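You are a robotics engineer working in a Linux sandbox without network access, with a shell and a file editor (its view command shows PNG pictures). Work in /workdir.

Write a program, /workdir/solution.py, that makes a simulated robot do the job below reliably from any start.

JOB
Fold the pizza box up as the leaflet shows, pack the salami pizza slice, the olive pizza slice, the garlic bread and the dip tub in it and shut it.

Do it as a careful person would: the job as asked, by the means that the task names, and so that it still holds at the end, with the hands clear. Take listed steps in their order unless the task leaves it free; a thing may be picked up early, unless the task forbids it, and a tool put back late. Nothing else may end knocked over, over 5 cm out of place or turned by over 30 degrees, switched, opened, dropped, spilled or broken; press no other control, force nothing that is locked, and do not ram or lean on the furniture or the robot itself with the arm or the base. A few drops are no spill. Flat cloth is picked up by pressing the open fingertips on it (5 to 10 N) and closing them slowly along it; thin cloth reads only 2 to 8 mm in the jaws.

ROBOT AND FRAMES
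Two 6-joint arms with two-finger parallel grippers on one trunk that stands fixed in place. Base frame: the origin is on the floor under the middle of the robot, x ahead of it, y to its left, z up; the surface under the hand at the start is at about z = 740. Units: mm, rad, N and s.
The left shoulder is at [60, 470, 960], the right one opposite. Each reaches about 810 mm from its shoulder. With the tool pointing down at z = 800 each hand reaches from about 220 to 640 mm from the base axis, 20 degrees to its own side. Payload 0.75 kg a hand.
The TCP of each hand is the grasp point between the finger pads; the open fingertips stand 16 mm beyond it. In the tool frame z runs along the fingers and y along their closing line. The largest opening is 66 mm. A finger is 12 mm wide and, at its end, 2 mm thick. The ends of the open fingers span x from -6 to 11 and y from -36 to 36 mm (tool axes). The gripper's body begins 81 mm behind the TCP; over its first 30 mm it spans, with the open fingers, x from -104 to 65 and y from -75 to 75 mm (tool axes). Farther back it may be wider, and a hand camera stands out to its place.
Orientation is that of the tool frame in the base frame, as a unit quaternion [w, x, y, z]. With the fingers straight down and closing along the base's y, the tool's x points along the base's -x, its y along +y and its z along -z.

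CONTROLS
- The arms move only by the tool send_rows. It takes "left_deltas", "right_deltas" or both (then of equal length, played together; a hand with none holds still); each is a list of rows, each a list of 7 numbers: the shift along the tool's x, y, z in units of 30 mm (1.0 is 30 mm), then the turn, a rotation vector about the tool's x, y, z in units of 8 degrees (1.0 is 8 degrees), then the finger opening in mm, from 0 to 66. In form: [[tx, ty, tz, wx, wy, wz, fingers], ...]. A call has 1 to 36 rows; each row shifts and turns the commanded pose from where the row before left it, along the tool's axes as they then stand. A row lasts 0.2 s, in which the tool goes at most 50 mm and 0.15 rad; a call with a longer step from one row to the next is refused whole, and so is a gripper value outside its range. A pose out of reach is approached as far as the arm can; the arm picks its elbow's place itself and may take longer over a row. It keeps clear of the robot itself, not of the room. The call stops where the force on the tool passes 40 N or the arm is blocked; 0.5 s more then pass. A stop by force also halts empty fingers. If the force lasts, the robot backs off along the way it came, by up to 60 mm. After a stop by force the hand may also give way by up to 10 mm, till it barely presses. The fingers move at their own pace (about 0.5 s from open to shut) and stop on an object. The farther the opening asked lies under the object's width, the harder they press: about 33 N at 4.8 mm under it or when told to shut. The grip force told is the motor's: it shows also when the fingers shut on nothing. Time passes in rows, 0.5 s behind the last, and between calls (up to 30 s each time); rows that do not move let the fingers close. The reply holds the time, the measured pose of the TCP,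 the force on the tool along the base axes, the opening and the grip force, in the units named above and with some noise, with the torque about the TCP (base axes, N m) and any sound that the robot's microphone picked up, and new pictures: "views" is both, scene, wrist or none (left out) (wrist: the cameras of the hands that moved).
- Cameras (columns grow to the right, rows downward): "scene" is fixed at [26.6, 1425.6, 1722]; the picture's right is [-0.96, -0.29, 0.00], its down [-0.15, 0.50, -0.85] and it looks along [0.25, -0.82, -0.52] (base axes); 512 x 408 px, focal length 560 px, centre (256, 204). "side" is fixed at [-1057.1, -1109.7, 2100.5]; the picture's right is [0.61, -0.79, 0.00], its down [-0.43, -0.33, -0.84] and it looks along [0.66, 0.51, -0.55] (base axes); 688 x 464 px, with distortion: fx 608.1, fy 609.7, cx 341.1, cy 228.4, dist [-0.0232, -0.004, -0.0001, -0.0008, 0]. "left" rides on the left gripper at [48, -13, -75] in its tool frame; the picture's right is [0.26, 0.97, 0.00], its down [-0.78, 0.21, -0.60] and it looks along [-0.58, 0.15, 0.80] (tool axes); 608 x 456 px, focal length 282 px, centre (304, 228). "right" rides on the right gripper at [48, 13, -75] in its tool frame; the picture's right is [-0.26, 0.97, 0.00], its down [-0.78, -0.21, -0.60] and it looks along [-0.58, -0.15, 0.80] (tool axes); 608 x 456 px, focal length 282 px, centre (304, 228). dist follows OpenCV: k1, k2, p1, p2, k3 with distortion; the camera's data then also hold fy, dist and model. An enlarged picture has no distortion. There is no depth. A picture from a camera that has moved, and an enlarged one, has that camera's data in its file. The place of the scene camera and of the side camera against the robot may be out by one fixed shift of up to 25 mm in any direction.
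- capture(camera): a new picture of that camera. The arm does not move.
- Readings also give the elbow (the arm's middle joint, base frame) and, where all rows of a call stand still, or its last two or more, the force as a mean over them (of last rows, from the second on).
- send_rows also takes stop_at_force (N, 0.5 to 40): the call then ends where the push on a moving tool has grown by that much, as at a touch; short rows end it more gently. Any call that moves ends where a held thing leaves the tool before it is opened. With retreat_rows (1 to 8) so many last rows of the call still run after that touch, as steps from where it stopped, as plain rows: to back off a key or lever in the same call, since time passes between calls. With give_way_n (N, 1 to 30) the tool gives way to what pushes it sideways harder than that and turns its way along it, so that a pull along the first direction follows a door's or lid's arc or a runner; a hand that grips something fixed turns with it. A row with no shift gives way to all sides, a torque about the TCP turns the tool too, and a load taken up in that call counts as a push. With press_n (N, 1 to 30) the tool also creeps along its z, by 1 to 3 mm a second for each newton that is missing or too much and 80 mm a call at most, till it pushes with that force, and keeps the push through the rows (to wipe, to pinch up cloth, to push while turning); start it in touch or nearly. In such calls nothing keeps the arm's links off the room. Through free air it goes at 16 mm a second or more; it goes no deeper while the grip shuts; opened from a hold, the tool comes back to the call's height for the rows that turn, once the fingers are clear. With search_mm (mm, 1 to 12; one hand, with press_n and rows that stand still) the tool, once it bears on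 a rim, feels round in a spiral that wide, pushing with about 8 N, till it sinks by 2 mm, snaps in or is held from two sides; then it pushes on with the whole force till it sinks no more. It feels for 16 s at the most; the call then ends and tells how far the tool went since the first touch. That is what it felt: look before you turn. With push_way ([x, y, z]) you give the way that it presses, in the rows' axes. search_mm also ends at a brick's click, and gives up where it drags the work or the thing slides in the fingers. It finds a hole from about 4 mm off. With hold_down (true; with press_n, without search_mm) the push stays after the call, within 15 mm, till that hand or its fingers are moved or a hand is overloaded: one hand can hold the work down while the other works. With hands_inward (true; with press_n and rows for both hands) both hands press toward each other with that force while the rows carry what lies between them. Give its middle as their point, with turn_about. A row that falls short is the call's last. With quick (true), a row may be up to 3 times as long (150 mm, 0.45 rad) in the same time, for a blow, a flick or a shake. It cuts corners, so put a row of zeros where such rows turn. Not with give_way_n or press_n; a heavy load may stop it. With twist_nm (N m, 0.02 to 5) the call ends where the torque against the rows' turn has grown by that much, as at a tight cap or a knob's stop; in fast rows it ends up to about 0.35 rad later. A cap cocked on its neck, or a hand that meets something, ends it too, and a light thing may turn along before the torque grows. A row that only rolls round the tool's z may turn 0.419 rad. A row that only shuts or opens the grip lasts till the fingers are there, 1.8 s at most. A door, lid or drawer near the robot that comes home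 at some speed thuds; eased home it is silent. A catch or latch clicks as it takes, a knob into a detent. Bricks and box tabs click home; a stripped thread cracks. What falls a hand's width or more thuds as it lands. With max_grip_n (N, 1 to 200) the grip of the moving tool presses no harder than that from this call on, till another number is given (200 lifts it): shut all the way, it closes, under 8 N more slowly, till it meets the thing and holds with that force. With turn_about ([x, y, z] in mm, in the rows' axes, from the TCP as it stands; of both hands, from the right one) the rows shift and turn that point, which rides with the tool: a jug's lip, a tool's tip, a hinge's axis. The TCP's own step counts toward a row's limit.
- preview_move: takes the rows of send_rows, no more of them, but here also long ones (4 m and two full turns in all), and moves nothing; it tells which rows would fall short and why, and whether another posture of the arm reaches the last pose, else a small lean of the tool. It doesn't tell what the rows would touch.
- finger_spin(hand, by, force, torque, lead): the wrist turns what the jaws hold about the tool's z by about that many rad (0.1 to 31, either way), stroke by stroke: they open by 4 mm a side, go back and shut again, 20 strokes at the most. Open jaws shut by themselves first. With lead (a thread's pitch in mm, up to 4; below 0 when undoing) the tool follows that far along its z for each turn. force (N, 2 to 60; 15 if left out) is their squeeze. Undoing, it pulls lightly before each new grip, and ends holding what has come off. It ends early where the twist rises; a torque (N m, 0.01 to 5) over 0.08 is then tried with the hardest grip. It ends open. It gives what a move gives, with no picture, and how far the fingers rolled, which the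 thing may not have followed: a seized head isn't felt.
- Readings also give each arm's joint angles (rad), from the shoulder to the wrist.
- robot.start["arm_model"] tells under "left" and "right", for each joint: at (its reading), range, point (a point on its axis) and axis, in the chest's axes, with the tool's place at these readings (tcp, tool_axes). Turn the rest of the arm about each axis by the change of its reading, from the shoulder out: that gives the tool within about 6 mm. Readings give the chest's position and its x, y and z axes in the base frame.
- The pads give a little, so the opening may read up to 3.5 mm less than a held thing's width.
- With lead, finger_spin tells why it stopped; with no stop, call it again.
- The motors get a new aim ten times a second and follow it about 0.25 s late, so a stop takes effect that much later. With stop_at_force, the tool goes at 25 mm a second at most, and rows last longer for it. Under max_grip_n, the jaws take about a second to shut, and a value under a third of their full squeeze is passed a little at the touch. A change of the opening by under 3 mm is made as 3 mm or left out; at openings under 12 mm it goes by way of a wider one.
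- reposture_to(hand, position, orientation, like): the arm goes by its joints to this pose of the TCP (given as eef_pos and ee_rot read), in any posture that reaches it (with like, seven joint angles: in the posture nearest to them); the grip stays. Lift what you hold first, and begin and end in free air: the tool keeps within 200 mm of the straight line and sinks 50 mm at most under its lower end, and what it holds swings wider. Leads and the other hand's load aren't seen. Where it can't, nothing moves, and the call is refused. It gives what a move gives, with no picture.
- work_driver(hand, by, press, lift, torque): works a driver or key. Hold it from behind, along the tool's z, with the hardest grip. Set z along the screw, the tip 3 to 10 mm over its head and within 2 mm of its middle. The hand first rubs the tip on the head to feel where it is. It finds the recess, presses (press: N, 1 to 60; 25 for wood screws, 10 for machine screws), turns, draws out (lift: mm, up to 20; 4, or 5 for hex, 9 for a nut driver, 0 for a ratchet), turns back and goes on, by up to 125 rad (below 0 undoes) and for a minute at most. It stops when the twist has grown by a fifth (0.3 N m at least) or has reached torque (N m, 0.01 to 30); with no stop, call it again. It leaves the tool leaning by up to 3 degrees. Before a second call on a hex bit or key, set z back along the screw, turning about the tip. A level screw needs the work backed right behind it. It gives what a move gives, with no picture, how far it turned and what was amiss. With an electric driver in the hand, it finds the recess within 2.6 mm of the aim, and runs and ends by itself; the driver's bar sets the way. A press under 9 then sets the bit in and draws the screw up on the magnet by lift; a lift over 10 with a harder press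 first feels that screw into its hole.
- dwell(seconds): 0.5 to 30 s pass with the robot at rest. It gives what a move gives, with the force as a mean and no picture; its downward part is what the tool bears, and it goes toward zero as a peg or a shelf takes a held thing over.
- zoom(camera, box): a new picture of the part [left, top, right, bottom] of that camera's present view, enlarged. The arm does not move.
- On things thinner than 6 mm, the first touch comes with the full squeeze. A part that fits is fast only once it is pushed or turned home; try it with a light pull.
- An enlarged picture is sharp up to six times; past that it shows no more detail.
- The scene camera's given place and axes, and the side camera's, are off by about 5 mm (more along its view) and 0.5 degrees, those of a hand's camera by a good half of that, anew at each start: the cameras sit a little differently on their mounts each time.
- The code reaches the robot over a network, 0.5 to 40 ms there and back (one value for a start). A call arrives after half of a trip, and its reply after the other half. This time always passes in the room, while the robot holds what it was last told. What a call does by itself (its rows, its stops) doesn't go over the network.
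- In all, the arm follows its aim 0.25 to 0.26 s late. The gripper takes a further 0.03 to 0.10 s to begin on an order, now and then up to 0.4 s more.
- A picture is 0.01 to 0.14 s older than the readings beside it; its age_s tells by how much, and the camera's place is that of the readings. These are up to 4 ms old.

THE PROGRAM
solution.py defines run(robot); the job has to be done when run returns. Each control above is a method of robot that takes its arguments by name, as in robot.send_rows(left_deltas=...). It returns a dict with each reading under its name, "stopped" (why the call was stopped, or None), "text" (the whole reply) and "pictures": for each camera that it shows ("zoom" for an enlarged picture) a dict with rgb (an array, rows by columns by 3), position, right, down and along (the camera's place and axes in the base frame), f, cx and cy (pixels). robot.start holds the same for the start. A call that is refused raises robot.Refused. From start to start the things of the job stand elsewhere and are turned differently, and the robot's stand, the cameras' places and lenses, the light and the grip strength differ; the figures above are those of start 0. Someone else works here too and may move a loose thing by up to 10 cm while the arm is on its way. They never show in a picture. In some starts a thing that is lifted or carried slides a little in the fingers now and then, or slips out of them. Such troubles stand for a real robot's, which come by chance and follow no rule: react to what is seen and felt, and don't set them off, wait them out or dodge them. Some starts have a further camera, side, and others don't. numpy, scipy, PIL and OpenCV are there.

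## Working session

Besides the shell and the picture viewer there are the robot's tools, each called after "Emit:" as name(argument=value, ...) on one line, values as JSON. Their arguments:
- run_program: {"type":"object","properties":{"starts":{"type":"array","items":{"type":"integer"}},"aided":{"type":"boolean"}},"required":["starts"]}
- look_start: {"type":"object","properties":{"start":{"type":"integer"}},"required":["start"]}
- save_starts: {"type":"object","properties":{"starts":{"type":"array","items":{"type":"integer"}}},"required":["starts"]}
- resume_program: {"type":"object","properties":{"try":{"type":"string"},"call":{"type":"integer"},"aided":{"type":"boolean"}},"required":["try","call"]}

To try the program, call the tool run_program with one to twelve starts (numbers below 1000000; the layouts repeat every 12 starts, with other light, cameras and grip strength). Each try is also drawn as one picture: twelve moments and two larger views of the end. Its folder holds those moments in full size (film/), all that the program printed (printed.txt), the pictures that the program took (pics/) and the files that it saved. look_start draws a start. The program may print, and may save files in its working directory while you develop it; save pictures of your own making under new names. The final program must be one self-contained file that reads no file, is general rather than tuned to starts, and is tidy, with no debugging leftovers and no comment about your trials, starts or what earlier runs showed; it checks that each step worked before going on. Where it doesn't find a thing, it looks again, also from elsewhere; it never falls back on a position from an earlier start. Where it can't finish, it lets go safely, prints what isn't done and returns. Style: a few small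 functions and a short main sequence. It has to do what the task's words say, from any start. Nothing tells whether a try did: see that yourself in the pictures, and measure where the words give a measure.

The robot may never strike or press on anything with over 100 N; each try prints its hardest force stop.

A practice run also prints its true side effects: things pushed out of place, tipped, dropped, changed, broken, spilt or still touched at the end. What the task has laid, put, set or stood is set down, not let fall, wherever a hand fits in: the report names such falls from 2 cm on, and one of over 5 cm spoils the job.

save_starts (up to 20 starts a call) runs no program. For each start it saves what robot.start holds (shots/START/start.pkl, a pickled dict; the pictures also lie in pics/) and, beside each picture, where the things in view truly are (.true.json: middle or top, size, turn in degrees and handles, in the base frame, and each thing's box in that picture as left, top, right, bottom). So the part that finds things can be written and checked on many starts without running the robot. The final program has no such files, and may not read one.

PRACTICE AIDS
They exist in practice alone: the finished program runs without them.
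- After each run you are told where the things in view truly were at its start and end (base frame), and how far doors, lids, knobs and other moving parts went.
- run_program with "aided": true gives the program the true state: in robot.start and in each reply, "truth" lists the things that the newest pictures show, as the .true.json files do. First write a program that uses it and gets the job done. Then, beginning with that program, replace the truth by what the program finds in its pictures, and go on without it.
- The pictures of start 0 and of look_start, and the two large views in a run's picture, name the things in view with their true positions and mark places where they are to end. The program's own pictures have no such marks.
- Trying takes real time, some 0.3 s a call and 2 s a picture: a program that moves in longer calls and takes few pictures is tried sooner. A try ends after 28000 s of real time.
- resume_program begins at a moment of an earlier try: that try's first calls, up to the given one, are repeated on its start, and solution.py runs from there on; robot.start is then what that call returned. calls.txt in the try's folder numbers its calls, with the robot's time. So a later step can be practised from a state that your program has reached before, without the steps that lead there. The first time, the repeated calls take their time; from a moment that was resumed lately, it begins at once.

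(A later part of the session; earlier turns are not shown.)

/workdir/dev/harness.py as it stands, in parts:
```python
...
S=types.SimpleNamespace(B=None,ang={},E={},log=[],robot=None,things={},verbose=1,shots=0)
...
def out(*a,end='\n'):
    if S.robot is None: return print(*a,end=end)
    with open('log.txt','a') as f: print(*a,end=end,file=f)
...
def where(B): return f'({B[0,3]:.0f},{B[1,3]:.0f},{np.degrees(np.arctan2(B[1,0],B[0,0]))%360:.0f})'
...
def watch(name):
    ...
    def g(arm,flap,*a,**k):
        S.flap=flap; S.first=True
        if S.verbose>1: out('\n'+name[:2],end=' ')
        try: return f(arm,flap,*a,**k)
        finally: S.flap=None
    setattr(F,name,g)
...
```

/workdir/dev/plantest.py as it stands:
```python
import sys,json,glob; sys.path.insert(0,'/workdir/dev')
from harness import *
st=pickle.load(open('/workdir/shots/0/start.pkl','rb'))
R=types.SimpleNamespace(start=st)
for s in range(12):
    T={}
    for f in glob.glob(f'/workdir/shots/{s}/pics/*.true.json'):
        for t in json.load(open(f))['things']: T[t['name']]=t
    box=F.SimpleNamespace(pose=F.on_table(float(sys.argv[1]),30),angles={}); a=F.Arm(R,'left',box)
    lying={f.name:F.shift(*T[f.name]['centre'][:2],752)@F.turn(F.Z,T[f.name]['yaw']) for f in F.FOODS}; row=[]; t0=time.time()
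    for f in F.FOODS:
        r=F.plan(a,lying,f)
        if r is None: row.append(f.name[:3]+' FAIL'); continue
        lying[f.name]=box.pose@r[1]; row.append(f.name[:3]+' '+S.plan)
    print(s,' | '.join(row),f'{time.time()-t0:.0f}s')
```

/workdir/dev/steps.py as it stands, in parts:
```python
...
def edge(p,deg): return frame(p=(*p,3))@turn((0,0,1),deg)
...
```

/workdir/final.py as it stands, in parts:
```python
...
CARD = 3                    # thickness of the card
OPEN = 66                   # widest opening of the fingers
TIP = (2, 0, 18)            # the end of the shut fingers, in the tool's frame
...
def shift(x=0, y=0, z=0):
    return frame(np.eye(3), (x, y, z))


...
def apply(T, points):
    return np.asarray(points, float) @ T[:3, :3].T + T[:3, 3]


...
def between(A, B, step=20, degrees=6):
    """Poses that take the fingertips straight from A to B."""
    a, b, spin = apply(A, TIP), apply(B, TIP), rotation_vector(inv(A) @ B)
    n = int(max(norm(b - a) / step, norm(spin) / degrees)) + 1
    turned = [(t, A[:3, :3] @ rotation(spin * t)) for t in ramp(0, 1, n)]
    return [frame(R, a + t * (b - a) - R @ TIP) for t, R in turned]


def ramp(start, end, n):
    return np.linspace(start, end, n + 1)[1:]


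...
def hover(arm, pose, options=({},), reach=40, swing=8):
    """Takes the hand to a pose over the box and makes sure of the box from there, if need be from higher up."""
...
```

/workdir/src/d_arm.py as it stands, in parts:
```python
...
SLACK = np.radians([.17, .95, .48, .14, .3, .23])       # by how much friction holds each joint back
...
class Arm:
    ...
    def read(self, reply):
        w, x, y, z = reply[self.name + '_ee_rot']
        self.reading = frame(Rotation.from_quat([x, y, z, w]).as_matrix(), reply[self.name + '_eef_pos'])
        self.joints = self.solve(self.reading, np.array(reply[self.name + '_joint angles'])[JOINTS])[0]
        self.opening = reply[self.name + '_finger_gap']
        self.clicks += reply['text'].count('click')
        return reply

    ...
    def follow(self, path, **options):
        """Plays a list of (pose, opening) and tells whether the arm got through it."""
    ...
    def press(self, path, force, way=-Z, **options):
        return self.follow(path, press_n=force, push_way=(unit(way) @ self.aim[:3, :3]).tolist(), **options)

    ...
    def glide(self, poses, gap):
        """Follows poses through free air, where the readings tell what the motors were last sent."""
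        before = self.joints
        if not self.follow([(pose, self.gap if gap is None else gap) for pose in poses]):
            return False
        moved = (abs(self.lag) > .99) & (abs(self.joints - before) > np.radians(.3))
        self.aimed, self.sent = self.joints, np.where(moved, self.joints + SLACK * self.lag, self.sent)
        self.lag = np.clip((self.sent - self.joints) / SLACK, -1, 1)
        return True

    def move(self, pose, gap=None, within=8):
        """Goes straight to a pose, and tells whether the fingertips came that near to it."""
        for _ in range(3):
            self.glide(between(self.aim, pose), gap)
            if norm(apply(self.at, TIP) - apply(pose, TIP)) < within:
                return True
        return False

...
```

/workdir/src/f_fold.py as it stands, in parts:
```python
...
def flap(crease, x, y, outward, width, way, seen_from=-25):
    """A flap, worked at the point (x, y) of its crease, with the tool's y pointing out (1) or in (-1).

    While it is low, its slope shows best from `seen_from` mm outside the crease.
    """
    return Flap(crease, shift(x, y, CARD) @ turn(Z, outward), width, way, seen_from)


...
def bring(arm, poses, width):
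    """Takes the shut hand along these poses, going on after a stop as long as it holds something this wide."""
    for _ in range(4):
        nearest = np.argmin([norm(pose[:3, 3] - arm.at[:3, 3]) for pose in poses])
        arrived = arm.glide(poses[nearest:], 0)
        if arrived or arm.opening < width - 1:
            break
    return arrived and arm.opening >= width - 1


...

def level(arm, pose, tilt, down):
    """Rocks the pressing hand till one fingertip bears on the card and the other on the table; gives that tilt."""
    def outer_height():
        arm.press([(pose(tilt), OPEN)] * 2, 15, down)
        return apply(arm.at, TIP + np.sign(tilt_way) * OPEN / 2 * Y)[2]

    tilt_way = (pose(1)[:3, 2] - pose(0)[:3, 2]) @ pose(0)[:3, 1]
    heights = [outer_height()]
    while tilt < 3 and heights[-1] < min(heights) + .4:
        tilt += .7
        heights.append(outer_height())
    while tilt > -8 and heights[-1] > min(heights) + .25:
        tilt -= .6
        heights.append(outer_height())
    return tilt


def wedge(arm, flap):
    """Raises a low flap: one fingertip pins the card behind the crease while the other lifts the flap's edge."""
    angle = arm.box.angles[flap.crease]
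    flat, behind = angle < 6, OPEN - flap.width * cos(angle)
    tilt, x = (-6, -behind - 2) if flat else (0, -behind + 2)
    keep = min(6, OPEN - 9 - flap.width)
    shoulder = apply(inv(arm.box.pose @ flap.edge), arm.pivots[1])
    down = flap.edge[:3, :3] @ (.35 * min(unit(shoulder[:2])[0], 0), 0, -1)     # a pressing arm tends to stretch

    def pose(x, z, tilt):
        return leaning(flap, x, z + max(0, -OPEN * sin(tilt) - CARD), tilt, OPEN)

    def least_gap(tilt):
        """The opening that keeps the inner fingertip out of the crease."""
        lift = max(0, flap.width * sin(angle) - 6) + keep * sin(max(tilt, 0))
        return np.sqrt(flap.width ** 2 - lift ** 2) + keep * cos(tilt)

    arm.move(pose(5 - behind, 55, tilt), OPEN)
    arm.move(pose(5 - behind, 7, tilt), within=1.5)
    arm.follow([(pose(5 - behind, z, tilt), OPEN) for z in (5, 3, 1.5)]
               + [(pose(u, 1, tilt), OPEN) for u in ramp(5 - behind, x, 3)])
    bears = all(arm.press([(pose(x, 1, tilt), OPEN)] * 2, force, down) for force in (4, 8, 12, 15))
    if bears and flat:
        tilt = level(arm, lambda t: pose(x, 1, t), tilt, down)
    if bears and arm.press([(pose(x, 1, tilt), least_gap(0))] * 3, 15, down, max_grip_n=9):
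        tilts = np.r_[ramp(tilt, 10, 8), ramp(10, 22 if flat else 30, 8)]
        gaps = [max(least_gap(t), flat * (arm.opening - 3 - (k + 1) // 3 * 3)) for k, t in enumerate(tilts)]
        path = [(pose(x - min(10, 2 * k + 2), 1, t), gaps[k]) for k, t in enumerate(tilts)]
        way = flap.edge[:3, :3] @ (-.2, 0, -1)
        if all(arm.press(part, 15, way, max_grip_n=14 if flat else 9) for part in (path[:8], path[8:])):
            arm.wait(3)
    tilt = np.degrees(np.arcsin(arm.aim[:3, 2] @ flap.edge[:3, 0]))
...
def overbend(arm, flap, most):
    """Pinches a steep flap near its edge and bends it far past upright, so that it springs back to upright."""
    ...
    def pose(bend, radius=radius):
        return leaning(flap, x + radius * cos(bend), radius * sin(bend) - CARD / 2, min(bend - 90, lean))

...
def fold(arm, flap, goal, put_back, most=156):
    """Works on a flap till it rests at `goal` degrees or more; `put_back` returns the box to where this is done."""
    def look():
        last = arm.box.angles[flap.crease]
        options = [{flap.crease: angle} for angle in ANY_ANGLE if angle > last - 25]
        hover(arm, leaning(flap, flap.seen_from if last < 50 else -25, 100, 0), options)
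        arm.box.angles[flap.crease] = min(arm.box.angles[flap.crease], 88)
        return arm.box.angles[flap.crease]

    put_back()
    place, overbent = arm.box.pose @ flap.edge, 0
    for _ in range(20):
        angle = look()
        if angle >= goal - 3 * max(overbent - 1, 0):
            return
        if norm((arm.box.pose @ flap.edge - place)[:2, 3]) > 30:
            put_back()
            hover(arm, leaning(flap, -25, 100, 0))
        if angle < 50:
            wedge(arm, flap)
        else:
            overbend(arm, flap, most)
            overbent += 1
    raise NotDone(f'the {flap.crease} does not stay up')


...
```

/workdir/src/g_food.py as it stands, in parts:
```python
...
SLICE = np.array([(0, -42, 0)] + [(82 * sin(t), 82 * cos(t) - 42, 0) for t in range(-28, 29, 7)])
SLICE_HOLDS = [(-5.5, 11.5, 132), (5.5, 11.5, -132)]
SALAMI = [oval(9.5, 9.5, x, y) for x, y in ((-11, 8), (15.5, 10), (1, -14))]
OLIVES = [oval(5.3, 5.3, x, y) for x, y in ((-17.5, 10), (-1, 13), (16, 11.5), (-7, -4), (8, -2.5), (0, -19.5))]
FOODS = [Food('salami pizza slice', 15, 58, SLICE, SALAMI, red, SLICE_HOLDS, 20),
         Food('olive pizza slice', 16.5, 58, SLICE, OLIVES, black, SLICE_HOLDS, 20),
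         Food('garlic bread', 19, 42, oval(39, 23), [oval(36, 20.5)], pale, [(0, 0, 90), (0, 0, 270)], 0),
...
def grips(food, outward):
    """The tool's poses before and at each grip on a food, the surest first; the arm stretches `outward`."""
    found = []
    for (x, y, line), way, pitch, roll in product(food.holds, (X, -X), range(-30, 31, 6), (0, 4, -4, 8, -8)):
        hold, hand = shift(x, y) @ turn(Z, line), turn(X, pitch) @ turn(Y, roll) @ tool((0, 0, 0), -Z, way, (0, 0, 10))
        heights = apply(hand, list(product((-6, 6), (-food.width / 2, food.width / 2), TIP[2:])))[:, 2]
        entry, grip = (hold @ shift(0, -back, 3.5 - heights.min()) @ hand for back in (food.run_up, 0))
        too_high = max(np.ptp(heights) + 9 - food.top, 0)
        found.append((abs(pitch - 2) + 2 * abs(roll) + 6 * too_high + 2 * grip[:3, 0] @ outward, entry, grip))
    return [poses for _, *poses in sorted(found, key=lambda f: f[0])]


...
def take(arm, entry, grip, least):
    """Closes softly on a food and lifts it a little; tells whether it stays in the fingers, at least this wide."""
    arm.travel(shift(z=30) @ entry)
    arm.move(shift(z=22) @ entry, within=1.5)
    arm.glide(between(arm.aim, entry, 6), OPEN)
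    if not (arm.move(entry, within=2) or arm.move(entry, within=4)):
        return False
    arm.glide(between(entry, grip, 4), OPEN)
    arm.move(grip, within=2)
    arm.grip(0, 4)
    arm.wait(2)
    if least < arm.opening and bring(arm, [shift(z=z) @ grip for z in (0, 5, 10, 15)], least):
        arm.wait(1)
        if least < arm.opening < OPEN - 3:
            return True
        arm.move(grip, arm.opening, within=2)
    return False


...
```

```bash
cd /workdir; python3 - <<'E'
def edit(p,*pairs):
    s=open(p).read()
    for a,b in pairs:
        assert s.count(a)==1,(p,s.count(a),a); s=s.replace(a,b)
    open(p,'w').write(s)
s=open('src/f_fold.py').read(); a=s.index('def level('); b=s.index('def wedge(')
edit('src/f_fold.py',(s[a:b],'''def level(arm, flap, pose, tilt, down):
    """Rocks the pressing hand till one fingertip bears on the card and the other on the table; gives that tilt."""
    def feel():
        arm.press([(pose(tilt), OPEN)] * 2, 15, down)
        inner, outer = apply(arm.pose(arm.joints), TIP + np.outer((-1, 1), flap.way * OPEN / 2 * Y))[:, 2]
        heights.append(outer)
        return inner - outer

    heights = []
    step = feel()
    while tilt < 3 and (step > CARD or heights[-1] < min(heights[-4:]) + .4):
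        tilt += .7
        step = feel()
    table = min(heights[-4:])
    while tilt > -8 and step < CARD + .2 and heights[-1] > table + .25:
        tilt -= .6
        step = feel()
    return tilt


'''),
("def wedge(arm, flap):\n","def wedge(arm, flap, skim):\n"),
('''    """Raises a low flap: one fingertip pins the card behind the crease while the other lifts the flap's edge."""
''','''    """Raises a low flap: one fingertip pins the card behind the crease while the other lifts the flap's edge.

    The outer fingertip comes up to that edge `skim` mm over the table.
    """
'''),
('''    arm.follow([(pose(5 - behind, z, tilt), OPEN) for z in (5, 3, 1.5)]
               + [(pose(u, 1, tilt), OPEN) for u in ramp(5 - behind, x, 3)])
''','''    arm.follow([(pose(5 - behind, z, tilt), OPEN) for z in ramp(7, skim, 3)]
               + [(pose(u, skim, tilt), OPEN) for u in ramp(5 - behind, x, 3)])
'''),
("level(arm, lambda t:","level(arm, flap, lambda t:"),
('''    place, overbent = arm.box.pose @ flap.edge, 0
    for _ in range(20):
        angle = look()
        if angle >= goal - 3 * max(overbent - 1, 0):
            return
''','''    place, skims = arm.box.pose @ flap.edge, cycle((1, -1, 0))
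    for _ in range(30):
        angle = look()
        if angle >= goal:
            return
'''),
('''        if angle < 50:
            wedge(arm, flap)
        else:
            overbend(arm, flap, most)
            overbent += 1
''','''        if angle < 54:
            wedge(arm, flap, next(skims) if angle < 6 else 1)
        else:
            overbend(arm, flap, most)
            goal -= 3 * (angle > 70)        # a flap that has been bent over twice gains little more
'''),
('''    for _ in range(4):
        hover(arm, pose(0, 100), options=[{ear: angle} for angle in (-7, 25, 55)])
''','''    for angles in [(-5,)] + 4 * [(-5, 25, 55)]:
        hover(arm, pose(0, 100), options=[{ear: angle} for angle in angles])
'''))
edit('src/d_arm.py',('''        self.aimed, self.sent = self.joints, np.where(moved, self.joints + SLACK * self.lag, self.sent)
''','''        stuck = self.sent - np.clip(self.sent, self.joints - SLACK, self.joints + SLACK)
        self.sent = np.where(moved, self.joints + SLACK * self.lag, self.sent - np.clip(stuck, -NUDGE, NUDGE))
        self.aimed = self.joints
'''),("PLAY = ","NUDGE = np.radians(.3)                                  # how much more a joint that sticks is sent each time\nPLAY = "))
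edit('src/g_food.py',("[(-5.5, 11.5, 132), (5.5, 11.5, -132)]","[(-1.5, 15.5, 132), (1.5, 15.5, -132)]"),
("red, SLICE_HOLDS, 20)","red, SLICE_HOLDS, 15)"),("black, SLICE_HOLDS, 20)","black, SLICE_HOLDS, 15)"),
("way, (0, 0, 10))","way, (2, 0, 10))"),
('''    if not (arm.move(entry, within=2) or arm.move(entry, within=4)):
        return False
    arm.glide(between(entry, grip, 4), OPEN)
''','''    arm.move(entry, within=2)
    if norm(apply(arm.at, TIP) - apply(entry, TIP)) > 5:
        return False
    grip = shift(*(grip - entry)[:3, 3] / 3) @ grip
    arm.glide(between(entry, grip, 4), OPEN)
'''))
edit('dev/harness.py',("if S.verbose>1: out('\\n'+name[:2],end=' ')","if S.verbose>1: out('\\n'+name[:2],end=' ')\n        if name=='wedge' and a[0]!=1: out(f's{a[0]}',end=' ')"))
E
python3 dev/plantest.py 345 | cut -c1-150
```

```text
0 sal l-132 p0 r0 to(50,-48 y45) | oli l48 p0 r0 to(-30,-48 y45) | gar l-90 p0 r0 to(40,42 y45) | dip l-60 p0 r0 to(-40,42 y15) 1s
1 sal l48 p0 r0 to(50,-48 y45) | oli l-132 p0 r0 to(-30,-48 y45) | gar l90 p0 r0 to(40,42 y-135) | dip l180 p0 r0 to(-40,42 y135) 1s
2 sal l-132 p0 r0 to(50,-48 y45) | oli l48 p0 r0 to(-30,-48 y45) | gar l-90 p0 r0 to(40,42 y45) | dip l-60 p0 r0 to(-40,42 y15) 1s
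3 sal l132 p0 r0 to(30,-48 y-45) | oli l-48 p0 r0 to(-50,-48 y-45) | gar l-90 p0 r0 to(40,42 y45) | dip l-150 p0 r0 to(-40,42 y105) 1s
4 sal l-132 p-12 r0 to(50,-48 y45) | oli l48 p0 r0 to(-30,-48 y45) | gar l-90 p0 r0 to(40,42 y45) | dip l-60 p0 r0 to(-40,42 y15) 2s
5 sal l-132 p0 r0 to(50,-48 y45) | oli l48 p0 r0 to(-30,-48 y45) | gar l-90 p0 r0 to(40,42 y45) | dip l-60 p0 r0 to(-40,42 y15) 1s
6 sal l-48 p-18 r0 to(45,-52 y60) | oli l48 p0 r0 to(-30,-48 y45) | gar l-90 p0 r0 to(40,42 y45) | dip l0 p0 r0 to(-40,42 y-45) 2s
7 sal l48 p0 r0 to(50,-48 y45) | oli l-132 p0 r0 to(-30,-48 y45) | gar l90 p0 r0 to(40,42 y-135) | dip l180 p-24 r0 to(-40,42 y15) 17s
8 sal l-131 p-18 r4 to(50,-48 y45) | oli l48 p0 r0 to(-30,-48 y45) | gar l-90 p0 r0 to(40,42 y45) | dip l-30 p0 r0 to(-40,42 y-15) 5s
9 sal l-132 p0 r0 to(50,-48 y45) | oli l48 p0 r0 to(-30,-48 y45) | gar l-90 p0 r0 to(40,42 y45) | dip l-90 p0 r0 to(-40,42 y45) 1s
10 sal l-132 p0 r0 to(50,-48 y45) | oli l48 p0 r0 to(-30,-48 y45) | gar l-90 p0 r0 to(40,42 y45) | dip l-30 p0 r0 to(-40,42 y-15) 1s
11 sal l-130 p-24 r4 to(50,-48 y45) | oli l48 p0 r0 to(-30,-48 y45) | gar l-90 p0 r0 to(40,42 y45) | dip l-60 p0 r0 to(-40,42 y15) 8s
```

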